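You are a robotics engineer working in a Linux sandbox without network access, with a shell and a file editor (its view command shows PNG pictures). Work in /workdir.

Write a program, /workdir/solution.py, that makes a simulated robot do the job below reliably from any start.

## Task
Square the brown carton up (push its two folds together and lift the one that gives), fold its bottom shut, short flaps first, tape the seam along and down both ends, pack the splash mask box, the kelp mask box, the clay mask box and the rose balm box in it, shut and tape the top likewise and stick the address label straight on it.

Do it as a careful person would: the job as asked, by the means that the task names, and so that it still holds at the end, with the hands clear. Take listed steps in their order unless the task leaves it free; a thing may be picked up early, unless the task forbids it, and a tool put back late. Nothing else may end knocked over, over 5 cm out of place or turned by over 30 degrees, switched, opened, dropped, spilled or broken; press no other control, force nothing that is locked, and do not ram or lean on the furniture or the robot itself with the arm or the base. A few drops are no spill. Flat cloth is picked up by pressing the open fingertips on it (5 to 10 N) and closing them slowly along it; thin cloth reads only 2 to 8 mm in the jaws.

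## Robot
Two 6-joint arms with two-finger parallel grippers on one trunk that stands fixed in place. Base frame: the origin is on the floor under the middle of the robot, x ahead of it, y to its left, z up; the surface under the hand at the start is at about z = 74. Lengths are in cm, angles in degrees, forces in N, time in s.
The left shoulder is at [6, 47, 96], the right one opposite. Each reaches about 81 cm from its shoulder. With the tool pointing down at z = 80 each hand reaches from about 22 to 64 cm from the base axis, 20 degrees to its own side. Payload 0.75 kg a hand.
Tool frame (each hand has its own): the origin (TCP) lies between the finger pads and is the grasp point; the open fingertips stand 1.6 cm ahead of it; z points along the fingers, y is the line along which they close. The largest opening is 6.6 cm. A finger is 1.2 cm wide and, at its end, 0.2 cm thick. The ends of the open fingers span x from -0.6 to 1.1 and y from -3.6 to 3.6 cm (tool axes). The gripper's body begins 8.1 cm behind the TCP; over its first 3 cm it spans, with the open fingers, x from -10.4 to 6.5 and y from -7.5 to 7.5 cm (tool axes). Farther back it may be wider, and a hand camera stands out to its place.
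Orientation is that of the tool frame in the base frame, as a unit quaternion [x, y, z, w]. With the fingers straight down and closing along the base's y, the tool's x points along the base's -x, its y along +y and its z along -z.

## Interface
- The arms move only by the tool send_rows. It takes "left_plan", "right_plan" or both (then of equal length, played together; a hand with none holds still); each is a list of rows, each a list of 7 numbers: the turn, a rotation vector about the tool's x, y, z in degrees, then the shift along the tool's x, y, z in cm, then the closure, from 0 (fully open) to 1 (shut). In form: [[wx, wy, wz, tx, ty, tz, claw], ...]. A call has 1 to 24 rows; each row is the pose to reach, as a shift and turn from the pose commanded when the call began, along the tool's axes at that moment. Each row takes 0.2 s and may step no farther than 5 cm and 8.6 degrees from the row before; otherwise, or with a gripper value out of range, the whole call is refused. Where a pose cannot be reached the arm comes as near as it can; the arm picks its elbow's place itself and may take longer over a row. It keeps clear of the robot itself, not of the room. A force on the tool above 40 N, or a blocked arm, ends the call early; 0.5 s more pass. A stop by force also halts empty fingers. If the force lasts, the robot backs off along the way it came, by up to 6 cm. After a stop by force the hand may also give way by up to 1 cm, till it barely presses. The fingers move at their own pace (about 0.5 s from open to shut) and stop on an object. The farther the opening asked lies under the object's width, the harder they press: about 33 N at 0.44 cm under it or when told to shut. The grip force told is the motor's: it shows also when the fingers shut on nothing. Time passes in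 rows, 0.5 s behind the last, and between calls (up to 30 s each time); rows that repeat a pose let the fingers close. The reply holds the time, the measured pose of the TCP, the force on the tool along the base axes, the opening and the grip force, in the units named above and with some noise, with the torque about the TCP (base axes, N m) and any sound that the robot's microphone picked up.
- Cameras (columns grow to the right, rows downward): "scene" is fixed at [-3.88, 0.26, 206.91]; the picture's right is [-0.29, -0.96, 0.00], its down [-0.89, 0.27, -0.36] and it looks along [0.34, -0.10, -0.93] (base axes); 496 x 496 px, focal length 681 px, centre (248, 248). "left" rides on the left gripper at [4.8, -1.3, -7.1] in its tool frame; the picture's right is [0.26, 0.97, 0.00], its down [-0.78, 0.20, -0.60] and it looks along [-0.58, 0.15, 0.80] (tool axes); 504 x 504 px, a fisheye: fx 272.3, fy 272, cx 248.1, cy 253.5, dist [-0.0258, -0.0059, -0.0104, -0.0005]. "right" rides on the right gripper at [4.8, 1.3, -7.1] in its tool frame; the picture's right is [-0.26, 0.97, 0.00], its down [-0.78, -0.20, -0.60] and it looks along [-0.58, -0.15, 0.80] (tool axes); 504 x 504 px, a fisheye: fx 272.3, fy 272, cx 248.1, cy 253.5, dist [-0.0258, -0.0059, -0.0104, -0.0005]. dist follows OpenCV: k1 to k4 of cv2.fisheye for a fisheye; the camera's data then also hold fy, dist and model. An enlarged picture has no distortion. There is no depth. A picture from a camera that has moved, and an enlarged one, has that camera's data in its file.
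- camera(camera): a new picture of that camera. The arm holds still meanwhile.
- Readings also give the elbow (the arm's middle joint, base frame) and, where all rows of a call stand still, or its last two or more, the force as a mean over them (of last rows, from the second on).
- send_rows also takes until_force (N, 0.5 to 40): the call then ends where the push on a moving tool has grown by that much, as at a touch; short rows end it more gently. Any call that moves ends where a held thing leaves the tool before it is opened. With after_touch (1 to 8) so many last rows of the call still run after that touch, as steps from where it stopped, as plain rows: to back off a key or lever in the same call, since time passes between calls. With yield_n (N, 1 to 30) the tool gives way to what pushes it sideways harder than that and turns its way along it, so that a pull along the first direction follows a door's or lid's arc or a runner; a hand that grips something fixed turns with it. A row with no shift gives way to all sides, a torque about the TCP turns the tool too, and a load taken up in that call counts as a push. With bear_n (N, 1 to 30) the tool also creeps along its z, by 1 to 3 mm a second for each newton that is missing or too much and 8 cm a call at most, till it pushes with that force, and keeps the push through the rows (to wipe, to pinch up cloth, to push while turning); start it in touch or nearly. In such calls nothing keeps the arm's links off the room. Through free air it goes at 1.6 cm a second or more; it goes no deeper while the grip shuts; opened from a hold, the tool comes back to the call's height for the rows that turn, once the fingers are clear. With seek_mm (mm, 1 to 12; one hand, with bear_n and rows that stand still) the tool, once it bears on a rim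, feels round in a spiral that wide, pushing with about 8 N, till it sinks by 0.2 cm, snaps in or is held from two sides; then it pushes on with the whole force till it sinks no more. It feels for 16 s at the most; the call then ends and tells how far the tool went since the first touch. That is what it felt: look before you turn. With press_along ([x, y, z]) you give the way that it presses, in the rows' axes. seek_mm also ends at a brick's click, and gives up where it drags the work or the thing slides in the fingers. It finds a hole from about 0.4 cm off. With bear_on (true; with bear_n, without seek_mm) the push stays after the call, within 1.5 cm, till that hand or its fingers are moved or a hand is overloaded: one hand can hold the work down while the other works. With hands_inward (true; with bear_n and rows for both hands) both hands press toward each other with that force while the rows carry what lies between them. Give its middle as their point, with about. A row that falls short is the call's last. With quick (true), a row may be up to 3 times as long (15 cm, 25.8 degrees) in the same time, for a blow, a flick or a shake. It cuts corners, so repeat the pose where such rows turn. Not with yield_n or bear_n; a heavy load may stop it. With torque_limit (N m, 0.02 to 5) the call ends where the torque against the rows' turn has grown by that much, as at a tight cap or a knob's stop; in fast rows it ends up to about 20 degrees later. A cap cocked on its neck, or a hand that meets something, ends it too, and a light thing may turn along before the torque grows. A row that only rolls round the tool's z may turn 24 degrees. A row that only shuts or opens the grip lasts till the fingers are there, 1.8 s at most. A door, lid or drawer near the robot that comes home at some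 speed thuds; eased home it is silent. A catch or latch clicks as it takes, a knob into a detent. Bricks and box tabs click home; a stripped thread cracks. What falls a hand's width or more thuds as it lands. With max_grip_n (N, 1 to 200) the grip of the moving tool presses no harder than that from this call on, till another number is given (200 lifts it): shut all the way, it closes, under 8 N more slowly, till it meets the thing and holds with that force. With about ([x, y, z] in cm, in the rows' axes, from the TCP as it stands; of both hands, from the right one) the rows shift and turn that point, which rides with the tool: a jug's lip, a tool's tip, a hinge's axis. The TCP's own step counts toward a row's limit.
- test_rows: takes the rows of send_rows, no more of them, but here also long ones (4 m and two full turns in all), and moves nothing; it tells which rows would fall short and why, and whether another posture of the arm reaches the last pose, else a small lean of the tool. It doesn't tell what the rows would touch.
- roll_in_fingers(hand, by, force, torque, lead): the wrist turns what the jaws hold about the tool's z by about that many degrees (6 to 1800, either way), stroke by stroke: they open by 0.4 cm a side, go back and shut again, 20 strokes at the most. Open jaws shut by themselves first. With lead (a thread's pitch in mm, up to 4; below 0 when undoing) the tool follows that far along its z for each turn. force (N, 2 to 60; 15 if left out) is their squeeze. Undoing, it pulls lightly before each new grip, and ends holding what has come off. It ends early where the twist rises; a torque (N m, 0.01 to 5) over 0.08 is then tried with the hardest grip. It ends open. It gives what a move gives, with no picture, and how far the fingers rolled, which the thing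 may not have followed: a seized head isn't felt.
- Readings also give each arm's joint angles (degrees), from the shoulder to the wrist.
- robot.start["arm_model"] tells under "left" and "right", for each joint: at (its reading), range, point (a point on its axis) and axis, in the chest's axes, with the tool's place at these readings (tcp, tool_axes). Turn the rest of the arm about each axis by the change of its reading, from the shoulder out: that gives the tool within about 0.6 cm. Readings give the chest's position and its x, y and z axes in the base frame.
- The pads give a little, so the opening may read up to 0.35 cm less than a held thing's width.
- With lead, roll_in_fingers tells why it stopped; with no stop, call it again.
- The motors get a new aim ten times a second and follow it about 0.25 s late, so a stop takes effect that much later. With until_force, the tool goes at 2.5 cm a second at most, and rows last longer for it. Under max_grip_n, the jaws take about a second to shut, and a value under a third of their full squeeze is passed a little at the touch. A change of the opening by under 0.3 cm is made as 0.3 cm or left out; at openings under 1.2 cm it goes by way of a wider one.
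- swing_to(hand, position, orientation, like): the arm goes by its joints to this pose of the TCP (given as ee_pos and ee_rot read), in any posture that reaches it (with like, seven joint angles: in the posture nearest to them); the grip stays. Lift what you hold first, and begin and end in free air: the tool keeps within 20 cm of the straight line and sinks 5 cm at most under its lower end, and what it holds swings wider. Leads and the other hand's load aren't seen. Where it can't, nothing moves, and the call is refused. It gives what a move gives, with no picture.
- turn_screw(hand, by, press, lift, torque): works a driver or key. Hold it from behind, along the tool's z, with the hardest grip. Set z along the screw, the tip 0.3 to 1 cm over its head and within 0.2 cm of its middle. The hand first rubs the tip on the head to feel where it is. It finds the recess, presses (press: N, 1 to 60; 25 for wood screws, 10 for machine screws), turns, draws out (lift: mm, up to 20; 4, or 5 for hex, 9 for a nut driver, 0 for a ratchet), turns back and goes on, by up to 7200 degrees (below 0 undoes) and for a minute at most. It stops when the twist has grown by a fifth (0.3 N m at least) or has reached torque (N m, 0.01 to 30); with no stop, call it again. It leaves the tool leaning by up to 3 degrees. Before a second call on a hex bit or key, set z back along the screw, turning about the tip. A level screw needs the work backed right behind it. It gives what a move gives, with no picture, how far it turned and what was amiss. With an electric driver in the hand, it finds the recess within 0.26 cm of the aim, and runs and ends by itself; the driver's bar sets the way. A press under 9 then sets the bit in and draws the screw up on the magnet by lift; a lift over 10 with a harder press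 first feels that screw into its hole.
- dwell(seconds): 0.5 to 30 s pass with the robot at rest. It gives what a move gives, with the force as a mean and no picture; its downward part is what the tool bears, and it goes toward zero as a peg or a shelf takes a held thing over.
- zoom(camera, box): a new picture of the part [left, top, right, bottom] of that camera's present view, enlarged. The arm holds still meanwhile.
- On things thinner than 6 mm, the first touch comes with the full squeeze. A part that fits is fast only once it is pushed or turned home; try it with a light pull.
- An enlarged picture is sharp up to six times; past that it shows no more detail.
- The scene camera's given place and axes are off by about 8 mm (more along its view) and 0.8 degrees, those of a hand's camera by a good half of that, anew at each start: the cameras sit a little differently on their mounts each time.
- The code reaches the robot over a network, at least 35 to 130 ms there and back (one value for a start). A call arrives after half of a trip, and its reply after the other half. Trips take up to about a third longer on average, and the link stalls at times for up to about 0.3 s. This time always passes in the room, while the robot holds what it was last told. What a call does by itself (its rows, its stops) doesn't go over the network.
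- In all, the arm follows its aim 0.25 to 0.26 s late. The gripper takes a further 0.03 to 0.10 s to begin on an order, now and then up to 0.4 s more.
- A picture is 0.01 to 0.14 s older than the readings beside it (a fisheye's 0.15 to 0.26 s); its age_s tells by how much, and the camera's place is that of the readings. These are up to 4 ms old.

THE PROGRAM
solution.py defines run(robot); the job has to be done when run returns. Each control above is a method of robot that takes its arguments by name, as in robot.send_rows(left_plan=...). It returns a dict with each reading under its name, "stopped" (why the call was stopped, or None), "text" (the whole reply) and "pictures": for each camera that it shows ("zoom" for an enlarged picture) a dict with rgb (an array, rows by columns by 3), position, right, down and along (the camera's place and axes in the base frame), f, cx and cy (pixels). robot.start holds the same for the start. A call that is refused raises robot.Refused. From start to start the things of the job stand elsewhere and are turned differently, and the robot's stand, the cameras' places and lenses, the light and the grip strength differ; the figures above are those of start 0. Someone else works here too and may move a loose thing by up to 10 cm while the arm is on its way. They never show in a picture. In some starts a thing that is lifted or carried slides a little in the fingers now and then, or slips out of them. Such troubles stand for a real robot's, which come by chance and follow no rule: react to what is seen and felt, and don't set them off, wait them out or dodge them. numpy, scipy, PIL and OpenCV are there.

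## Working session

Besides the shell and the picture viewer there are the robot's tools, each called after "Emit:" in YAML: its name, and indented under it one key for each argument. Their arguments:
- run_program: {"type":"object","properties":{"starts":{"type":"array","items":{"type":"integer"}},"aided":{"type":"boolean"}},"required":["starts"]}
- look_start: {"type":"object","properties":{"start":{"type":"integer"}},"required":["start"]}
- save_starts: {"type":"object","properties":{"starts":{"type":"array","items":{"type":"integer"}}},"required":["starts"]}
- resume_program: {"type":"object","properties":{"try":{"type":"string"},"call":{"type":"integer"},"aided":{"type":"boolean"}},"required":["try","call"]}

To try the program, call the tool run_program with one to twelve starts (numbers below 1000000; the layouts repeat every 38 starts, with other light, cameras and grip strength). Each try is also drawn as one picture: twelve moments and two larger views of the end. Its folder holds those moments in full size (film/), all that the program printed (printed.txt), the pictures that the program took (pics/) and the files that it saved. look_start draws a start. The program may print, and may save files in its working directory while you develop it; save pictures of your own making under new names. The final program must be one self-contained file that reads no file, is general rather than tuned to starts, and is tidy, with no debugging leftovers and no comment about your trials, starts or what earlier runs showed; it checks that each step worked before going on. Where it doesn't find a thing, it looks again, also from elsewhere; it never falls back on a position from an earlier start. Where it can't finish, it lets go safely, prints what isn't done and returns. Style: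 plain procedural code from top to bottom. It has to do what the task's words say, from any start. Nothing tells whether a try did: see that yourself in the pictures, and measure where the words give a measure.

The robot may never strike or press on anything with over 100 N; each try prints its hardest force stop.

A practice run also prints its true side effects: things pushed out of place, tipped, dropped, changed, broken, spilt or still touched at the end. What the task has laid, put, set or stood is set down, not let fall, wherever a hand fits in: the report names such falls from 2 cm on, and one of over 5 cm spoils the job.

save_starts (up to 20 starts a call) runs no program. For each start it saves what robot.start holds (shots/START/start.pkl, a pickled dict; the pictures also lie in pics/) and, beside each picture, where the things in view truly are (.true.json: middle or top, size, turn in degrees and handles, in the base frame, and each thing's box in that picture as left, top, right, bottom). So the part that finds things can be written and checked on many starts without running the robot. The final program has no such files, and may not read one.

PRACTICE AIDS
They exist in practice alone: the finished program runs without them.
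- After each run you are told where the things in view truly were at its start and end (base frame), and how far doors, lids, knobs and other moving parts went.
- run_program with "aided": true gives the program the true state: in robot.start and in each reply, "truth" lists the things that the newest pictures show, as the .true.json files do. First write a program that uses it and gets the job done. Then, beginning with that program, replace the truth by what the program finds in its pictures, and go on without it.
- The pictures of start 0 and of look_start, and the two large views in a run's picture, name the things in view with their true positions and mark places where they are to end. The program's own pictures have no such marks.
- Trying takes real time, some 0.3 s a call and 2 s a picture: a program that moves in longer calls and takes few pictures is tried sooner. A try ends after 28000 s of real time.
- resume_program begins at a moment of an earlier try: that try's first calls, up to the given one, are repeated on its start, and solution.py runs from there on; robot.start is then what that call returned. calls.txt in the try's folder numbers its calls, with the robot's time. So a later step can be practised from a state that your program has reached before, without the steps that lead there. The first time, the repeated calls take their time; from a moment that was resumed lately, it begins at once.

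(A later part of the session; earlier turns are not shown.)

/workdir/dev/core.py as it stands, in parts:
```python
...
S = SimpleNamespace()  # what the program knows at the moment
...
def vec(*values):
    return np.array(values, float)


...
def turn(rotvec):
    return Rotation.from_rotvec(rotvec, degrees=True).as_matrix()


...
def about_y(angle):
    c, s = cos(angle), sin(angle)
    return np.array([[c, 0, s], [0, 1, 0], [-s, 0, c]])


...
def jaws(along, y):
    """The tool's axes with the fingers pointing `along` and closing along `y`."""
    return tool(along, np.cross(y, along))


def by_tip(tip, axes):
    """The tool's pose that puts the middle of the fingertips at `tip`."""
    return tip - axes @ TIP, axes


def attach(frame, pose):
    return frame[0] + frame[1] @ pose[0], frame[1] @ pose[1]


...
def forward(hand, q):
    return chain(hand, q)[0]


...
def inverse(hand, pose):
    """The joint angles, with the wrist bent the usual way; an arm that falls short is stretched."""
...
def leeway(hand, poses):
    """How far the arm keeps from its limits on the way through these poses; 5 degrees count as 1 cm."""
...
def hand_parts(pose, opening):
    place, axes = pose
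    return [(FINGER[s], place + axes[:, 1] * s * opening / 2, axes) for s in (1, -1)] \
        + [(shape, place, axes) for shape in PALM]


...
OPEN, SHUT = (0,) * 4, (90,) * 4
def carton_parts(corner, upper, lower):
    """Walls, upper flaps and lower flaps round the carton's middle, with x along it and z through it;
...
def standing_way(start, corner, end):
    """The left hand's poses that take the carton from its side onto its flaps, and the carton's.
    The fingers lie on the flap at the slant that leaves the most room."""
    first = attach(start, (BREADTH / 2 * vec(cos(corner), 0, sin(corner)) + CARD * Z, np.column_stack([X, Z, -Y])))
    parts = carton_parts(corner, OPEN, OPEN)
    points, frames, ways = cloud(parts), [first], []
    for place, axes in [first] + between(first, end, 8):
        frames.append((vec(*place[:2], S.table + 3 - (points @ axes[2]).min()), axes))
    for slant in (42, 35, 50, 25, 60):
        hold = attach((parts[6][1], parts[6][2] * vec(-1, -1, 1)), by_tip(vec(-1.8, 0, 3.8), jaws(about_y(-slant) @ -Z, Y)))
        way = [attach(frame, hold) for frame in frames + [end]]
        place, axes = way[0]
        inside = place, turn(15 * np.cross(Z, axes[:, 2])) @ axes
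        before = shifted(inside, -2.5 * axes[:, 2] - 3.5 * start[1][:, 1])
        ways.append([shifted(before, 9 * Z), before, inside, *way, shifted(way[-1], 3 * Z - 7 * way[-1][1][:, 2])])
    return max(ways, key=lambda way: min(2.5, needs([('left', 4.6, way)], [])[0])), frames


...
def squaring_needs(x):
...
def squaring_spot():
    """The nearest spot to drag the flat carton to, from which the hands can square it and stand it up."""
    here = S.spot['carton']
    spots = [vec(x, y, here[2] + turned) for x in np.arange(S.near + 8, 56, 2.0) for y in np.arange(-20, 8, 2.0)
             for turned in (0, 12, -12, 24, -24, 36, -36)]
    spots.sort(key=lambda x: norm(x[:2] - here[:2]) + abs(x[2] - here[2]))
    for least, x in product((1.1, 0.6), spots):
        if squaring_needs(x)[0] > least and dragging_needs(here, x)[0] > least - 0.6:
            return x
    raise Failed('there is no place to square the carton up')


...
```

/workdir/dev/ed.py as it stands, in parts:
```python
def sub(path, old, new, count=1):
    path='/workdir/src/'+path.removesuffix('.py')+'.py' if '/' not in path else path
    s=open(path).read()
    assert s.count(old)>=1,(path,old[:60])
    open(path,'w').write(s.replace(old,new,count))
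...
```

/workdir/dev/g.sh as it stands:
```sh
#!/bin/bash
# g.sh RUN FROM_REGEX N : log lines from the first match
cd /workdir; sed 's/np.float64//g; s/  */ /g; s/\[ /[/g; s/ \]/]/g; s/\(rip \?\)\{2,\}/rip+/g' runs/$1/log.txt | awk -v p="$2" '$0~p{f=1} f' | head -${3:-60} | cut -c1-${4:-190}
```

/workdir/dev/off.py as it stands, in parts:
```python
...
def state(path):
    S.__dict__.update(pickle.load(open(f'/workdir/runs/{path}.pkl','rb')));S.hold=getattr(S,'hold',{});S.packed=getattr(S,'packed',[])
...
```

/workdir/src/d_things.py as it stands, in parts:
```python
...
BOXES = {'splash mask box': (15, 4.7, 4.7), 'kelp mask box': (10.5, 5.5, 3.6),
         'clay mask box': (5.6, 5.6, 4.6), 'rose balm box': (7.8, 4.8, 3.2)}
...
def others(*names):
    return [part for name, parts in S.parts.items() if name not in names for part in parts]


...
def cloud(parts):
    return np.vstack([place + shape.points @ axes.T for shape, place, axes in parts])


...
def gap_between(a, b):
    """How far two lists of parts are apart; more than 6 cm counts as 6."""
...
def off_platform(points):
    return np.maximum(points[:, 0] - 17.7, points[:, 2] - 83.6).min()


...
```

```bash
cd /workdir; cat > /tmp/a.py <<'E'
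exec(open('/workdir/dev/off.py').read())
state('123_start114/s1')
S.reply={'left_width':6.6,'right_width':6.6}
def needs(ways, cartons):
    room = min([6] + [leeway(hand, way) for hand, _, way in ways])
    space = cartons + [part for _, opening, way in ways for pose in way for part in hand_parts(pose, opening)]
    as_read = [part for hand, opening, way in ways for pose in way
                   for part in hand_parts(forward(hand, inverse(hand, pose) - S.zero[hand]), opening)]
    print('   lee',[round(leeway(h,w),2) for h,_,w in ways],'gap',{n:round(gap_between(space,p),2) for n,p in S.parts.items() if n not in BOXES and n!='carton'},'plat',round(off_platform(cloud(cartons + as_read)) + 0.4,2), round(off_platform(cloud(space)) + 0.4,2))
    room = min(room, gap_between(space, others('carton', *(set(BOXES) - set(S.stuck)))),
                   off_platform(cloud(cartons + as_read)) + 0.4)
    return room, space
for x in ([40.3,-10,-78.21],[42.3,-10,-78.21],[42.3,-6,-78.21],[44.3,-10,-78.21],[38.3,-10,-90.21],[40.3,-10,-90.21],[48.3,-16,-78.21]):
    print(x,squaring_needs(vec(*x))[0])
print(S.parts['others'] if 'others' in S.parts else None)
E
python3 /tmp/a.py | cut -c1-300 | head -60; cat src/d_things.py
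```

```text
   lee [np.float64(1.82), np.float64(6.73)] gap {'feeder': np.float64(3.3), 'gun': np.float64(0.97), 'others': 6} plat 7.99 7.99
   lee [np.float64(4.37)] gap {'feeder': 6, 'gun': 6, 'others': 6} plat 0.11 0.7
   lee [3.34] gap {'feeder': 6, 'gun': 6, 'others': 6} plat -0.21 0.42
   lee [np.float64(4.93)] gap {'feeder': 6, 'gun': 6, 'others': 6} plat 0.33 1.26
   lee [-0.2] gap {'feeder': 6, 'gun': 6, 'others': 6} plat -0.34 0.36
   lee [np.float64(4.92)] gap {'feeder': 6, 'gun': 6, 'others': 6} plat 0.28 1.27
   lee [np.float64(1.82), np.float64(6.73), np.float64(4.93)] gap {'feeder': np.float64(3.3), 'gun': np.float64(0.97), 'others': 6} plat 0.33 1.26
[40.3, -10, -78.21] 0.3262723800635513
   lee [np.float64(2.29), np.float64(6.86)] gap {'feeder': np.float64(1.64), 'gun': np.float64(0.88), 'others': np.float64(5.58)} plat 9.99 9.99
   lee [np.float64(4.29)] gap {'feeder': 6, 'gun': 6, 'others': 6} plat 0.35 1.27
   lee [3.18] gap {'feeder': 6, 'gun': 6, 'others': 6} plat 0.38 1.27
   lee [np.float64(4.84)] gap {'feeder': 6, 'gun': 6, 'others': 6} plat 0.31 1.27
   lee [-0.37] gap {'feeder': 6, 'gun': 6, 'others': 6} plat 0.42 1.27
   lee [np.float64(4.56)] gap {'feeder': 6, 'gun': 6, 'others': 6} plat 0.26 1.27
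   lee [np.float64(2.29), np.float64(6.86), 3.18] gap {'feeder': np.float64(1.64), 'gun': np.float64(0.88), 'others': np.float64(5.58)} plat 0.38 1.27
[42.3, -10, -78.21] 0.3804912626597684
   lee [np.float64(2.09), np.float64(6.69)] gap {'feeder': np.float64(1.31), 'gun': np.float64(2.33), 'others': np.float64(5.73)} plat 9.99 9.99
   lee [np.float64(5.26)] gap {'feeder': 6, 'gun': 6, 'others': 6} plat 0.37 1.27
   lee [4.04] gap {'feeder': 6, 'gun': 6, 'others': 6} plat 0.39 1.27
   lee [np.float64(5.69)] gap {'feeder': 6, 'gun': 6, 'others': 6} plat 0.33 1.27
   lee [0.47] gap {'feeder': 6, 'gun': 6, 'others': 6} plat 0.43 1.27
   lee [np.float64(4.42)] gap {'feeder': 6, 'gun': 6, 'others': 6} plat 0.29 1.27
   lee [np.float64(2.09), np.float64(6.69), 0.47] gap {'feeder': np.float64(1.02), 'gun': np.float64(2.33), 'others': np.float64(5.73)} plat 0.43 1.27
[42.3, -6, -78.21] 0.42749181987147156
   lee [np.float64(2.5), np.float64(6.32)] gap {'feeder': np.float64(0.17), 'gun': np.float64(1.31), 'others': np.float64(3.83)} plat 11.99 11.99
   lee [np.float64(4.19)] gap {'feeder': 6, 'gun': 6, 'others': 6} plat 0.34 1.27
   lee [3.02] gap {'feeder': 6, 'gun': 6, 'others': 6} plat 0.37 1.27
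   lee [np.float64(4.72)] gap {'feeder': 6, 'gun': 6, 'others': 6} plat 0.53 1.27
   lee [-0.54] gap {'feeder': 6, 'gun': 6, 'others': 6} plat 0.41 1.27
   lee [np.float64(4.13)] gap {'feeder': 6, 'gun': 6, 'others': 6} plat 0.95 1.79
   lee [np.float64(2.5), np.float64(6.32), np.float64(4.13)] gap {'feeder': np.float64(0.17), 'gun': np.float64(1.31), 'others': np.float64(3.83)} plat 0.95 1.79
[44.3, -10, -78.21] 0.16938787796170818
   lee [np.float64(3.72), np.float64(4.1)] gap {'feeder': np.float64(1.36), 'gun': np.float64(1.58), 'others': 6} plat 7.81 7.81
   lee [np.float64(5.67)] gap {'feeder': 6, 'gun': 6, 'others': 6} plat -0.68 -0.2
   lee [4.69] gap {'feeder': 6, 'gun': 6, 'others': 6} plat -1.26 -0.8
   lee [np.float64(5.16)] gap {'feeder': 6, 'gun': 6, 'others': 6} plat 0.3 0.71
   lee [1.29] gap {'feeder': 6, 'gun': 6, 'others': 6} plat -1.88 -0.96
   lee [np.float64(1.67)] gap {'feeder': 6, 'gun': 6, 'others': 6} plat 0.26 1.27
   lee [np.float64(3.72), np.float64(4.1), np.float64(5.16)] gap {'feeder': np.float64(1.36), 'gun': np.float64(1.58), 'others': 6} plat 0.3 0.71
[38.3, -10, -90.21] 0.29567802006724053
   lee [np.float64(4.22), np.float64(4.54)] gap {'feeder': np.float64(-0.43), 'gun': np.float64(1.03), 'others': 6} plat 9.81 9.81
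   lee [np.float64(4.22), np.float64(4.54)] gap {'feeder': np.float64(-0.43), 'gun': np.float64(1.03), 'others': 6} plat 9.81 9.81
[40.3, -10, -90.21] -0.42748871751641904
   lee [np.float64(1.55), np.float64(5.19)] gap {'feeder': np.float64(0.36), 'gun': np.float64(1.25), 'others': np.float64(0.34)} plat 15.99 15.99
   lee [np.float64(1.98)] gap {'feeder': 6, 'gun': 6, 'others': 6} plat 1.25 2.15
   lee [0.72] gap {'feeder': 6, 'gun': 6, 'others': 6} plat 1.2 2.01
   lee [np.float64(2.71)] gap {'feeder': 6, 'gun': 6, 'others': 6} plat 2.06 2.64
   lee [-2.94] gap {'feeder': 6, 'gun': 6, 'others': 6} plat 1.14 1.93
   lee [np.float64(2.87)] gap {'feeder': 6, 'gun': 6, 'others': 6} plat 2.13 3.04
   lee [np.float64(1.55), np.float64(5.19), np.float64(2.87)] gap {'feeder': np.float64(0.36), 'gun': np.float64(1.25), 'others': np.float64(0.34)} plat 2.13 3.04
[48.3, -16, -78.21] 0.34476185449257457
[(namespace(corners=array([[ 81.6 ,  -4.62, 101.43],
       [ 84.6 ,  -4.62, 101.43],
       [ 82.12,  -6.08, 102.37],
       [ 85.12,  -9.08, 102.37],
       [ 85.12,  -6.08, 102.37],
       [ 81.34, -12.87, 102.56],
       [ 81.34,  -9.87, 102.56],
       [ 84.34, -12.87, 102.56],
       [ 84.34,  -9.87, 102.56],


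# ---------------------------------------------------------------- the things of the job

def placed(parts, place, axes):
    return [(shape, place + axes @ own, axes @ own_axes) for shape, own, own_axes in parts]


def rigid(*shapes):
    return [(shape, np.zeros(3), np.eye(3)) for shape in shapes]


def cuboid(length, breadth, height):
    return block((-length / 2, length / 2), (-breadth / 2, breadth / 2), (-height / 2, height / 2))


CARD, LENGTH, BREADTH, FLAP = 0.37, 22.0, 14.9, 7.55
HINGE = (5.55, 5.2)  # from the carton's middle to the creases of its long and its short flaps
WALLS = [cuboid(size + CARD, CARD, 2 * hinge) for size, hinge in zip((LENGTH, BREADTH), HINGE)]
FLAPS = [block((0.3 - size / 2, size / 2 - 0.3), (-CARD / 2, CARD / 2), (0, FLAP)) for size in (LENGTH, BREADTH)]
OPEN, SHUT = (0,) * 4, (90,) * 4


def carton_parts(corner, upper, lower):
    """Walls, upper flaps and lower flaps round the carton's middle, with x along it and z through it;
    each four begin at -y and go round by +x."""
    half, side = LENGTH / 2 * X, BREADTH / 2 * heading(corner)
    rim = [-half - side, half - side, half + side, side - half]
    walls, flaps = [], {1: [], -1: []}
    for k in range(4):
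        axes = about_z(yaw_of(rim[(k + 1) % 4] - rim[k]))
        middle = (rim[k] + rim[(k + 1) % 4] - CARD * axes[:, 1]) / 2
        walls.append((WALLS[k % 2], middle, axes))
        for end, angle in ((1, upper[k]), (-1, lower[k])):
            along = end * Z * cos(angle) + axes[:, 1] * sin(angle)
            flaps[end].append((FLAPS[k % 2], middle + end * HINGE[k % 2] * Z, tool(along, axes[:, 0])))
    return walls + flaps[1] + flaps[-1]


def lying(corner):
    """The carton on its side, with the middle of the wall that it lies on for its origin."""
    return placed(carton_parts(corner, OPEN, OPEN), BREADTH / 2 * vec(cos(corner), 0, sin(corner)) + CARD * Z,
                  np.column_stack([X, Z, -Y]))


def box_shape(size):
    return rigid(cuboid(*size)), size[2] / 2, np.arange(0, 180, 6.0 if size[0] > 10 else 9.0)


BOXES = {'splash mask box': (15, 4.7, 4.7), 'kelp mask box': (10.5, 5.5, 3.6),
         'clay mask box': (5.6, 5.6, 4.6), 'rose balm box': (7.8, 4.8, 3.2)}
LABEL = cuboid(7.6, 11.4, 0.03)
LABEL_ON_FEEDER = vec(0, -2.6, 7.5)
ROLLER, ROLLER_RADIUS = vec(11.0, -5.87, 0), 1.25
GUN = rigid(drum(0, 0, 5.45, (-2.4, 2.4), 18), drum(0, 0, 3.9, (-2.45, 2.45), 14),
            drum(*ROLLER[:2], ROLLER_RADIUS, (-2.4, 2.4), 12),
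            solid(corners((-18.65, -6), (-3.8, -1.6), (-1.2, 1.2)) + corners((-18.65, -6), (-3.3, -2.1), (-1.75, 1.75))))
# each thing's parts, how high its origin lies over the table, and the turns to try in looking for it
SHAPES = {'carton': (lying(2), 0, np.arange(-150, -29, 3.0)),
          'feeder': (rigid(block((-6, 6), (-5.6, 5.6), (0, 7.45))) + [(LABEL, LABEL_ON_FEEDER, np.eye(3))],
                     0, np.arange(-150, -29, 6.0)),
          'gun': (GUN, 2.9, np.arange(-60, 61, 4.0)),
          **{name: box_shape(size) for name, size in BOXES.items()}}
# how the things that are carried may lie after a fall
RESTS = {**{name: [box_shape(size) for size in sorted(set(permutations(sizes))) if size[0] >= size[1] and size[2] < 6]
            for name, sizes in BOXES.items()}, 'gun': [(GUN, 2.9, np.arange(-180, 180, 6.0))]}
STANCES = {'on its side': 0, 'on its flaps': HINGE[0] + FLAP, 'upright': HINGE[0] + CARD / 2}


def carton_shape(stance, corner, upper):
    if stance == 'on its side':
        return lying(corner)
    return carton_parts(corner, upper, OPEN if stance == 'on its flaps' else SHUT)


def size_of(name):
    """A box's length, breadth and height as it lies."""
    return np.ptp(S.shape[name][0][0][0].corners, axis=0)


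def standing(x, stance):
    """The carton's pose in that stance, given its x, y and yaw."""
    return vec(x[0], x[1], S.table + STANCES[stance]), about_z(x[2])


def on_table(name, x):
    """A thing's pose, given its x, y and yaw and, if it doesn't lie level on the table, its lift, pitch and roll."""
    lift, pitch, roll = [*x[3:], 0, 0, 0][:3]
    return vec(x[0], x[1], S.table + S.shape[name][1] + lift), about_z(x[2]) @ about_y(pitch) @ about_x(roll)


def perched(name):
    return len(S.spot[name]) > 3


def model_of(name):
    return lambda x: placed(S.shape[name][0], *on_table(name, x))


def note(name, x):
    level = (np.abs(x[3:]) < vec(0.6, 7, 7)[:len(x) - 3]).all()
    S.spot[name] = vec(*x[:3] if level else x)
    S.parts[name] = model_of(name)(S.spot[name])


def note_carton(x, stance, corner, upper):
    S.stance, S.corner, S.upper = stance, corner, list(upper)
    S.shape['carton'] = carton_shape(stance, corner, upper), STANCES[stance], x[2] + np.arange(-45, 46, 3.0)
    note('carton', x[:3])


def others(*names):
    return [part for name, parts in S.parts.items() if name not in names for part in parts]


# ---------------------------------------------------------------- keeping clear

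def cloud(parts):
    return np.vstack([place + shape.points @ axes.T for shape, place, axes in parts])


def gaps(points, parts):
    """How far each point is from the nearest of the parts, at the least."""
    gap = np.full(points.shape[:-1], np.inf)
    for shape, place, axes in parts:
        gap = np.minimum(gap, ((points - place) @ (axes @ shape.planes[:, :3].T) + shape.planes[:, 3]).max(-1))
    return gap


def gap_between(a, b):
    """How far two lists of parts are apart; more than 6 cm counts as 6."""
    one, other = (np.array([[*(place + axes @ shape.middle), shape.radius] for shape, place, axes in parts])
                  .reshape(-1, 4) for parts in (a, b))
    near = np.linalg.norm(one[:, None, :3] - other[:, :3], axis=2) < one[:, 3:] + other[:, 3] + 6
    a, b = list(compress(a, near.any(1))), list(compress(b, near.any(0)))
    return min(6, gaps(cloud(a), b).min(), gaps(cloud(b), a).min()) if a else 6


def off_platform(points):
    return np.maximum(points[:, 0] - 17.7, points[:, 2] - 83.6).min()


def clearance(parts, around):
    """How far the parts keep from those around them, the table and the robot's platform."""
    points = cloud(parts)
    return min(gap_between(parts, around), points[:, 2].min() - S.table, off_platform(points))


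def limb(hand, pose):
    """The hand at this pose, with its forearm and with what it holds."""
    return hand_parts(pose, width(hand)) + placed(S.load[hand], *pose) + links(hand, inverse(hand, pose))[1:]


def raised(q, by):
    return q + by * vec(0, -1, 0.3, 0, 0, 0)


def travel(hand, pose):
    """Takes a hand to a pose by the joints, as high as it must to keep clear of everything."""
    other = OTHER[hand]
    around = others() + limb(other, S.aim[other]) + links(other, joints(other))
    start, goal = inverse(hand, S.aim[hand]), inverse(hand, pose)
    room = [clearance(limb(hand, forward(hand, q)), around) for q in (start, goal)]
    needed = min(2.8, *room) - 0.3
    ways = [[]] + [way for by in (10, 22, 35) for way in (
        [raised(start, by)], [raised(goal, by)], [raised(start, by), raised(goal, by)])]
    ways.append([raised(start, 30), AWAY, raised(goal, 30)])
    above = [inverse(hand, shifted(end, 8 * Z)) for end in (S.aim[hand], pose)]
    ways += [above[:1] + way + above[1:] for way in ways]
    for least, way in product((needed, min(needed, 0.8), min(needed, 0.2)) if room[1] > -0.5 else (), ways):
        if all(clearance(limb(hand, p), around) > least for p in joint_path(hand, way + [goal])):
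            swing({hand: way + [goal]})
            return
    raise Failed(f'the {hand} hand has no free way')


def park(*hands):
    for hand in hands:
        travel(hand, forward(hand, AWAY))


# ---------------------------------------------------------------- finding things

ZONES = [vec(48, y, TABLE) for y in (20, -20, -58)]
FOUND = 0.42  # the support that a thing has where it truly is, at the least


def watching(hand, target, back, height, side=0):
    """A pose from which the hand's camera sees the target, from about its shoulder's side."""
    toward = heading(yaw_of(shoulder(hand) - target) + side)
    return looking(hand, target + back * toward + height * Z, target, toward)


def look_round(middle, radius, sides):
    """Pictures of a part of the table from the scene camera and from the nearer hand."""
    park(*HANDS)
    views, hand = [overview(middle, radius + 6)], 'left' if middle[1] > 0 else 'right'
    grip(hand, 0)
    for side in sides:
        poses = [watching(hand, middle, back, 42, side) for back in range(12, 40, 3)]
        travel(hand, next((pose for pose in poses if leeway(hand, [pose]) > 1), poses[-1]))
        dwell(0.5)
        views.append(picture(hand))
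    park(hand)
    return middle, radius, views


def find(name, zones, shapes, least=FOUND, count=6):
    """Searches zones of the table, each a middle, a radius and pictures, for a thing in one of the shapes."""
    model, around, results = model_of(name), others(name, 'others'), [(least, None, S.shape[name])]
    views = [view for zone in zones for view in zone[2]]
    for shape, (middle, radius, pictures) in product(shapes, zones):
        S.shape[name] = shape
        for guess in search(model, middle, radius, shape[2], pictures[:3 if count > 6 else 2], count):
            x, support = fit(model, guess, (0.5, 0.5, 4, 0.7, 7, 7)[:len(guess)], views, around, (1, 0.2))
            points = cloud(model(x))
            inner = points if len(x) == 3 else (points + points.mean(0)) / 2
            if np.mean(gaps(inner, around) < 0.3) < 0.1 and points[:, 2].min() > S.table - 0.8:
                results.append((support, x, shape))
    support, x, S.shape[name] = max(results, key=lambda result: result[0])
    log('find', name, x, '%.2f' % support, 'next', ['%.2f' % r[0] for r in sorted(results[1:], key=lambda r: -r[0]) if x is None or norm(r[1][:2] - x[:2]) > 3][:1], 'cpu %d' % time.process_time()) #dev
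    if x is not None:
        note(name, x)
    return x is not None


def fallen(name, tilts, levels):
    """A thing's shapes after a fall: with these pitches and rolls, and its lowest point at these levels."""
    tilts = [(pitch, roll + flip) for pitch, roll in tilts for flip in ((0, 180) if name == 'gun' else (0,))]
    return [(parts, height, [(yaw, level - height - (cloud(parts) @ (about_y(pitch) @ about_x(roll))[2]).min(), pitch, roll)
                             for yaw, level, (pitch, roll) in product(yaws, levels, tilts)])
            for parts, height, yaws in RESTS[name]]


def seek(name):
    """Looks for a thing near where it was, also on top of others or leaning on them; then all over the
    table from other sides."""
    shapes = fallen(name, [(0, 0)], [0.1]) if name in RESTS else [S.shape[name]]
    if name in S.spot:
        middle = vec(*S.spot[name][:2], S.table)
        zone = look_round(middle, 16, (0, -60, 60))
        if find(name, [zone], shapes, 0.56 if name in RESTS else FOUND, 16 if name == 'gun' else 6):
            return
        tops = {round((cloud([part])[:, 2].max() - S.table) / 1.8) * 1.8
                for part in others(name) if gaps(middle + Z * np.arange(25)[:, None], [part]).min() < 8}
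        tilts = [tilt for tilt in product(range(-36, 37, 18), repeat=2) if np.abs(tilt).sum() < 40]
        if name in RESTS and find(name, [(middle, 12, zone[2])], fallen(name, tilts, {0, *tops}), FOUND, 40):
            return
    if not find(name, [look_round(middle, 24, (0, 80, -80)) for middle in ZONES], shapes, FOUND, 16 if name == 'gun' else 6):
        raise Failed(f'the {name} is not to be seen')


def measure(name, views):
    """Measures a thing anew. False if it isn't in its place."""
    x, support = fit(model_of(name), S.spot[name], (0.7, 0.7, 4, 0.4, 4, 4)[:len(S.spot[name])], views,
                     others(name, 'others'))
    if support > FOUND:
        note(name, x)
    return support > FOUND


def confirm(name, views):
    """Measures a thing anew. False if it had gone from its place and had to be sought."""
    if measure(name, views):
        return True
    seek(name)
    if name in BOXES and perched(name):
        raise Failed(f'the {name} does not lie flat on the table')
    return False


def glance(target, radius, *hands):
    dwell(0.5)
    return [overview(target, radius)] + [picture(hand) for hand in hands]


def other_things():
    """Hulls round the landmarks that belong to none of the job's things."""
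    points = S.landmarks[(np.abs(S.landmarks - vec(60, 0, S.table + 16)) < vec(40, 90, 15.5)).all(1)]
    points = points[gaps(points, others()) > 2]
    group = connected_components(np.linalg.norm(points - points[:, None], axis=2) < 7, False)[1]
    rim = np.array(corners((-1.5, 1.5), (-1.5, 1.5), (1.5,)))
    tops = [(points[group == k][:, None] + rim).reshape(-1, 3) for k in np.flatnonzero(np.bincount(group) > 3)]
    hulls = [np.vstack([top, top * vec(1, 1, 0) + S.table * Z]) for top in tops]
    return rigid(*(solid(hull[ConvexHull(hull).vertices]) for hull in hulls))


def survey():
    """Finds the job's things, the table's height and near edge, and what else stands about."""
    views = calibrate()
    zones = [look_round(middle, 24, (-50, 50)) for middle in ZONES]
    for name in SHAPES:
        if not find(name, zones[1:] if name == 'gun' else zones[:2], [SHAPES[name]]):
            seek(name)
    fresh = [view for zone in zones for view in zone[2]]
    S.table += np.median([fit(model_of(name), (*S.spot[name][:3], 0), (0.1, 0.1, 0.5, 0.3), views + fresh,
                              others(name))[0][3] for name in SHAPES])
    for name in SHAPES:
        confirm(name, fresh)
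    note_carton(S.spot['carton'], 'on its side', 2, OPEN)
    rim = block((0, 0.01), (-65, 10), (-0.01, 0))
    S.near = max((fit(lambda x: [(rim, vec(x[0], 0, S.table), about_z(x[1]))], (x, 0), (0.6, 1),
                      views + fresh, others(), (1, 0.2)) for x in np.arange(20, 37, 1.5)),
                 key=lambda result: result[1])[0][0]
    points = cloud(others())
    S.span = points[:, 1].min(), points[:, 1].max() + 4
    S.parts['others'] = other_things()
```

```bash
cd /workdir; cp -r src dev/src_ctx17a; cat > /tmp/e.py <<'E'
exec(open('/workdir/dev/ed.py').read())
sub('f_carton',"""    parts = carton_parts(corner, OPEN, OPEN)
    points, frames, ways = cloud(parts), [first], []
""","""    points, frames, ways = cloud(carton_parts(corner, OPEN, OPEN)), [first], []
    flaps = [carton_parts(corner, (bent,) * 4, OPEN)[6] for bent in (-5, 0)]
""")
sub('f_carton',"""        hold = attach((parts[6][1], parts[6][2] * vec(-1, -1, 1)), by_tip(vec(-1.8, 0, 3.8), jaws(about_y(-slant) @ -Z, Y)))
        way = [attach(frame, hold) for frame in frames + [end]]
        place, axes = way[0]
        inside = place, turn(15 * np.cross(Z, axes[:, 2])) @ axes
""","""        on_flap = by_tip(vec(-1.8, 0, 3.8), jaws(about_y(-slant) @ -Z, Y))
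        pinch, hold = (attach((place, axes * vec(-1, -1, 1)), on_flap) for _, place, axes in flaps)
        way = [attach(first, pinch)] + [attach(frame, hold) for frame in frames[1:] + [end]]
        place, axes = attach(first, hold)
        inside = place, turn(15 * np.cross(Z, axes[:, 2])) @ axes
""")
sub('l_plan',"product((1.1, 0.6), spots)","product((1.1, 0.6, 0.3), spots)")
E
cat dev/ed.py; python3 /tmp/e.py; python3 /tmp/a.py | cut -c1-200 | grep -v "lee \[[a-z.0-9()-]*\] " | head -24; dev/g.sh 123_start117 "== 6" 80 170
```

```text
def sub(path, old, new, count=1):
    path='/workdir/src/'+path.removesuffix('.py')+'.py' if '/' not in path else path
    s=open(path).read()
    assert s.count(old)>=1,(path,old[:60])
    open(path,'w').write(s.replace(old,new,count))
def cut(path, a, b, new):
    path='/workdir/src/'+path.removesuffix('.py')+'.py' if '/' not in path else path
    s=open(path).read();i=s.index(a);j=s.index(b,i) if b else len(s)
    open(path,'w').write(s[:i]+new+s[j:])
   lee [np.float64(1.82), np.float64(6.73)] gap {'feeder': np.float64(3.3), 'gun': np.float64(0.97), 'others': 6} plat 7.99 7.99
   lee [np.float64(1.82), np.float64(6.73), np.float64(4.92)] gap {'feeder': np.float64(3.3), 'gun': np.float64(0.97), 'others': 6} plat 0.28 1.27
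[40.3, -10, -78.21] 0.27754099187822023
   lee [np.float64(2.29), np.float64(6.86)] gap {'feeder': np.float64(1.64), 'gun': np.float64(0.88), 'others': np.float64(5.58)} plat 9.99 9.99
   lee [np.float64(2.29), np.float64(6.86), 3.18] gap {'feeder': np.float64(1.64), 'gun': np.float64(0.88), 'others': np.float64(5.58)} plat 0.38 1.27
[42.3, -10, -78.21] 0.3804912626597684
   lee [np.float64(2.09), np.float64(6.69)] gap {'feeder': np.float64(1.31), 'gun': np.float64(2.33), 'others': np.float64(5.73)} plat 9.99 9.99
   lee [np.float64(2.09), np.float64(6.69), 0.47] gap {'feeder': np.float64(1.02), 'gun': np.float64(2.33), 'others': np.float64(5.73)} plat 0.43 1.27
[42.3, -6, -78.21] 0.42749181987147156
   lee [np.float64(2.5), np.float64(6.32)] gap {'feeder': np.float64(0.17), 'gun': np.float64(1.31), 'others': np.float64(3.83)} plat 11.99 11.99
   lee [np.float64(2.5), np.float64(6.32), np.float64(4.13)] gap {'feeder': np.float64(0.17), 'gun': np.float64(1.31), 'others': np.float64(3.83)} plat 0.95 1.79
[44.3, -10, -78.21] 0.16938787796170818
   lee [np.float64(3.72), np.float64(4.1)] gap {'feeder': np.float64(1.36), 'gun': np.float64(1.58), 'others': 6} plat 7.81 7.81
   lee [np.float64(3.72), np.float64(4.1), np.float64(1.75)] gap {'feeder': np.float64(1.36), 'gun': np.float64(1.58), 'others': 6} plat 0.26 1.27
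[38.3, -10, -90.21] 0.26050498776268116
   lee [np.float64(4.22), np.float64(4.54)] gap {'feeder': np.float64(-0.43), 'gun': np.float64(1.03), 'others': 6} plat 9.81 9.81
   lee [np.float64(4.22), np.float64(4.54)] gap {'feeder': np.float64(-0.43), 'gun': np.float64(1.03), 'others': 6} plat 9.81 9.81
[40.3, -10, -90.21] -0.42748871751641904
   lee [np.float64(1.55), np.float64(5.19)] gap {'feeder': np.float64(0.36), 'gun': np.float64(1.25), 'others': np.float64(0.34)} plat 15.99 15.99
   lee [np.float64(1.55), np.float64(5.19), np.float64(2.87)] gap {'feeder': np.float64(0.36), 'gun': np.float64(1.25), 'others': np.float64(0.34)} plat 3.7 4.15
[48.3, -16, -78.21] 0.34476185449257457
[(namespace(corners=array([[ 81.6 ,  -4.62, 101.43],
       [ 84.6 ,  -4.62, 101.43],
       [ 82.12,  -6.08, 102.37],
== 6 pack the boxes 1028.6 cpu 103
slide [37. -2. -18.] room 1.7 [-2.02 15.81 0.]
0 span -0.3 [-0.24 -0.12 -0.04] [-0.32 0.4 -0.05]
 1045.8 C[40.5, -13.8, 79.7]y-173t90 fbf=90 kbf=90 kw=92 lbf=90 lw=88 rbf=90 rw=88
2 span -0.2 [-0.23 -0.21 -0.16] [-0.1 0.4 0.02]
 1048.8 C[35.6, -9.4, 79.8]y162t89 fbf=90 kbf=90 kw=92 lbf=90 lw=88 rbf=90 rw=88
see 1062.7 [36.86 -2.08 -17.86] corner 92.6 [-0. -0. -1. -0.] 0.59
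 true 1062.7 C[35.4, -9.5, 79.7]y162t90 fbf=90 kbf=90 kw=92 rbf=90 rw=88
crease spreading_way ['1.4', '3.3']
bent t1087.9 l tip[42.73 10.17 87.93] lag[-0.11 -0.27 -0.22] r[-0.1 0.2 0.4] push[5.4 -3.6 -12.4] F[0.6 -2.1 3.5] w0.0 q[46. 18. 107. -10. 19. 42.] 
 t1087.9 r tip[31.27 -14.24 87.82] lag[-0.16 0.17 -0.11] r[0.2 -1.2 0.4] push[-1.3 -0.8 -7.3] F[3. 2.2 2.9] w0.0 q[35. 23. 99. 37. 71. 31.] 
 1087.9 C[34.4, -9.1, 79.7]y154t90 fbf=90 ftf=-70 kbf=90 ktf=-72 kw=92 lw=88 rw=88
see 1131.9 [36.78 -2.12 -25.44] corner 92.4 [-41. 0. -43. -0.] 0.64
 true 1131.9 C[34.3, -9.2, 79.7]y154t90 fbf=90 ftf=-41 kbf=90 ktf=-42 kw=92 rbf=90 rw=88
pack splash mask box 24 ('left', array([0. , 4.7 , 0.74, 0. , 20.]))
confirm 1144.3 splash True [25.1 28.63 90.39] d [-0.02 -0.04 0.16] 0.68
in t1166.4 l tip[38.1 1.21 78.73] lag[0.17 -0.2 0.38] r[0.2 0.3 -0.4] push[0. 0. 0.] F[1.9 -6. -1.8] w4.66 q[63. 59. 46. -21. 82. 40.] 
see 1179.0 [36.77 -2.12 -25.5] corner 92.5 [-41. -0. -43. -0.] 0.63
 true 1179.0 C[34.3, -9.2, 79.7]y154t90 fbf=90 ftf=-41 ktf=-42 kw=92 lw=88 rbf=90 rw=88
packed splash mask box [0. 4.7 0.74 0. 20.] expected [38.8 2.13 -25.44] seen [38.26 1.7 -29.35] 0.75 [38.8, 1.7, 77.1]
pack kelp mask box 24 ('left', array([0. , -3.4 , 0.74, 0. , -16.]))
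confirm 1189.0 kelp m True [57.07 11.43 359.7] d [-0.02 -0.06 -0.17] 0.72
missed t1193.8 l tip[57.62 10.46 78.42] lag[-0.56 0.86 -2.27] r[-1.4 -1.7 -0.1] push[0. 0. 0.] F[-8. 6.5 12.1] w6.6 q[34. 61. 41. 3. 65. 34.] 
pack kelp mask box 24 ('left', array([0. , -3.4 , 0.74, 0. , -16.]))
confirm 1199.5 kelp m True [57.56 11.08 359.72] d [0.49 -0.35 0.01] 0.71
missed t1204.3 l tip[57.86 10.4 78.42] lag[-0.3 0.58 -2.27] r[-0.9 -1.9 0.1] push[0. 0. 0.] F[-4.6 3.8 7.1] w6.6 q[34. 62. 39. 2. 67. 34.] 
pack kelp mask box 24 ('left', array([0. , -3.4 , 0.74, 0. , -16.]))
confirm 1210.0 kelp m True [57.67 11. 359.48] d [0.11 -0.08 -0.24] 0.71
 ! 1217.9 {'stopped': 'stopped in row 3 (left hand): the held thing left the tool; the commanded pose is now the measured one'}
TROUBLE the kelp mask box slipped out of the fingers 1217.9
 t1217.9 l tip[57.55 10.75 83.53] lag[0. 0. 0.] r[0. 0. 0.] push[0. 0. 0.] F[-0.3 1.2 -1.5] w0.0 q[34. 60. 31. 2. 77. 34.] stopped in row 3 (left hand): 
 t1217.9 r tip[32.48 -57.13 107.51] lag[0. 0. 0.] r[0. 0. 0.] push[0. 0. 0.] F[1. -0.2 0.4] w6.56 q[-22. -21. 106. 2. 85. -2.] stopped in row 3 (left hand): 
see 1243.2 [36.77 -2.12 -25.42] corner 92.4 [-41. 0. -43. -0.] 0.63
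 true 1243.2 C[34.3, -9.2, 79.7]y154t90 fbf=90 ftf=-41 ktf=-42 kw=92 lw=88 rbf=90 rw=88
find kelp mask box [57.47 10.78 -0.61 -0.06 -0.66 -0.92] 0.68 next ['0.28'] cpu 112
pack kelp mask box 24 ('left', array([0. , -3.4 , 0.74, 0. , -16.]))
confirm 1281.7 kelp m True [57.47 10.83 -0.5] d [-0. 0.05 0.11] 0.71
in t1301.6 l tip[35.46 -4.7 78.37] lag[0.15 0.13 -0.39] r[0.2 -0.3 0.1] push[0. 0. 0.] F[-2.3 3.2 -1.1] w5.54 q[57. 49. 65. 11. 51. 27.] 
see 1314.3 [36.85 -1.95 -25.72] corner 92.3 [-41. -0. -43. 0.] 0.62
 true 1314.3 C[34.4, -9.0, 79.7]y154t90 fbf=90 ftf=-41 ktf=-42 kw=92 lw=88 rbf=90 rw=88
packed kelp mask box [0. -3.4 0.74 0. -16.] expected [35.31 -5.19 -25.42] seen [35.36 -4.76 -25.82] 0.72 [35.9, -4.8, 76.5]
pack clay mask box 33 ('left', array([0. , 3.95, 5.44, 90. , 0.]))
confirm 1324.2 clay m True [34.26 29.09 10.71] d [-0.01 0.01 -0.66] 0.62
 ! 1331.8 {'stopped': 'stopped in row 3 (left hand): the held thing left the tool; the commanded pose is now the measured one'}
TROUBLE the clay mask box slipped out of the fingers 1331.8
 t1331.8 l tip[34.34 29.08 83.62] lag[0. 0. 0.] r[0. 0. 0.] push[0. 0. 0.] F[-0.6 0.2 -2.2] w0.0 q[32. 9. 122. 0. 49. -137.] stopped in row 3 (left hand): 
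 t1331.8 r tip[33.09 -56.5 108.26] lag[0. 0. 0.] r[0. 0. 0.] push[0. 0. 0.] F[0.3 0.4 -0.6] w6.56 q[-19. -21. 105. -1. 85. 2.] stopped in row 3 (left hand): 
see 1360.0 [36.87 -1.96 -25.74] corner 92.4 [-41. 0. -43. -0.] 0.62
 true 1360.0 C[34.4, -9.0, 79.7]y154t90 fbf=90 ftf=-41 kbf=90 ktf=-42 kw=92 rbf=90 rw=88
find clay mask box [34.47 29.15 11.75 0.07 -1.05 -0.1] 0.70 next ['0.49'] cpu 118
pack clay mask box 33 ('left', array([0. , 3.95, 5.44, 90. , 0.]))
confirm 1396.5 clay m True [34.47 29.13 11.45] d [0. -0.02 -0.3] 0.58
in t1412.7 l tip[38.57 1.65 82.43] lag[0.02 -0.05 -0.44] r[-0.7 -0.2 0.] push[0. 0. 0.] F[-0.5 -0.7 0.4] w5.54 q[54. 49. 55. 0. 76. -61.] 
see 1424.6 [36.87 -1.97 -25.71] corner 92.5 [-41. 0. -43. -0.] 0.62
 true 1424.6 C[34.4, -9.0, 79.7]y154t90 fbf=90 ftf=-41 ktf=-42 kw=92 lw=88 rbf=90 rw=88
packed clay mask box [0. 3.95 5.44 90. 0.] expected [38.58 1.6 64.26] seen [38.41 1.87 65.44] 0.67 [39.0, 1.9, 81.7]
pack rose balm box 20 ('right', array([0. , -2.85, 4.34, 90. , 0.]))
confirm 1435.2 rose b True [25.36 -41.99 181.19] d [0.01 0.01 0.03] 0.66
 ! 1436.1 {'right hand out of reach, approached as far as the arm can': "row 1 (row 1: the arm would meet the robot's body; short by 0.9 cm and 0.0 degrees)"}
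 ! 1436.9 {'right hand out of reach, approached as far as the arm can': "row 1 (row 1: the arm would meet the robot's body; short by 1.5 cm and 2.0 degrees)"}
TROUBLE a hand met something on its way 1436.9
 t1436.9 l tip[32.58 57.14 107.31] lag[0. 0. 0.] r[0. 0. 0.] push[0. 0. 0.] F[-0.3 -1. -0.7] w6.56 q[-23. -20. 106. 3. 85. -3.] 
 t1436.9 r tip[25.41 -42.66 79.88] lag[0. 0. 0.] r[0. 0. 0.] push[0. 0. 0.] F[0. 0. 0.6] w6.56 q[14. -5. 152. -2. 34. -165.] 
see 1463.5 [36.84 -1.98 -25.74] corner 92.4 [-41. -0. -43. 0.] 0.62
 true 1463.5 C[34.4, -9.0, 79.7]y154t90 fbf=90 ftf=-41 kbf=90 ktf=-42 kw=92 rbf=90 rw=88
pack rose balm box 20 ('right', array([0. , -2.85, 4.34, 90. , 0.]))
confirm 1474.3 rose b True [25.34 -41.98 180.93] d [-0.02 0.01 -0.26] 0.67
 ! 1475.2 {'right hand out of reach, approached as far as the arm can': "row 1 (row 1: the arm would meet the robot's body; short by 0.5 cm and 0.0 degrees)"}
 ! 1476.0 {'right hand out of reach, approached as far as the arm can': "row 1 (row 1: the arm would meet the robot's body; short by 1.3 cm and 1.0 degrees)"}
TROUBLE a hand met something on its way 1476.0
 t1476.0 l tip[32.58 57.07 108.09] lag[0. 0. 0.] r[0. 0. 0.] push[0. 0. 0.] F[-0.1 0.1 -1.9] w6.56 q[-20. -21. 105. -0. 85. -1.] 
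 t1476.0 r tip[25.34 -42.4 79.63] lag[0. 0. 0.] r[0. 0. 0.] push[0. 0. 0.] F[1.1 0.3 1.2] w6.56 q[14. -4. 151. -1. 34. -166.] 
see 1502.9 [36.86 -1.98 -25.74] corner 92.4 [-41. -0. -43. -0.] 0.62
 true 1502.9 C[34.4, -9.0, 79.7]y154t90 fbf=90 ftf=-41 kbf=90 ktf=-42 kw=92 rbf=90 rw=88
pack rose balm box 20 ('right', array([0. , -2.85, 4.34, 90. , 0.]))
confirm 1514.0 rose b True [25.35 -41.98 181.17] d [0.02 0. 0.24] 0.62
 ! 1514.9 {'right hand out of reach, approached as far as the arm can': "row 1 (row 1: the arm would meet the robot's body; short by 0.9 cm and 0.0 degrees)"}
 ! 1515.7 {'right hand out of reach, approached as far as the arm can': "row 1 (row 1: the arm would meet the robot's body; short by 1.2 cm and 1.0 degrees)"}
TROUBLE a hand met something on its way 1515.7
 t1515.7 l tip[32.96 56.44 108.18] lag[0. 0. 0.] r[0. 0. 0.] push[0. 0. 0.] F[-0.5 -0.2 -0.7] w6.56 q[-19. -21. 104. -0. 86. 1.] 
```

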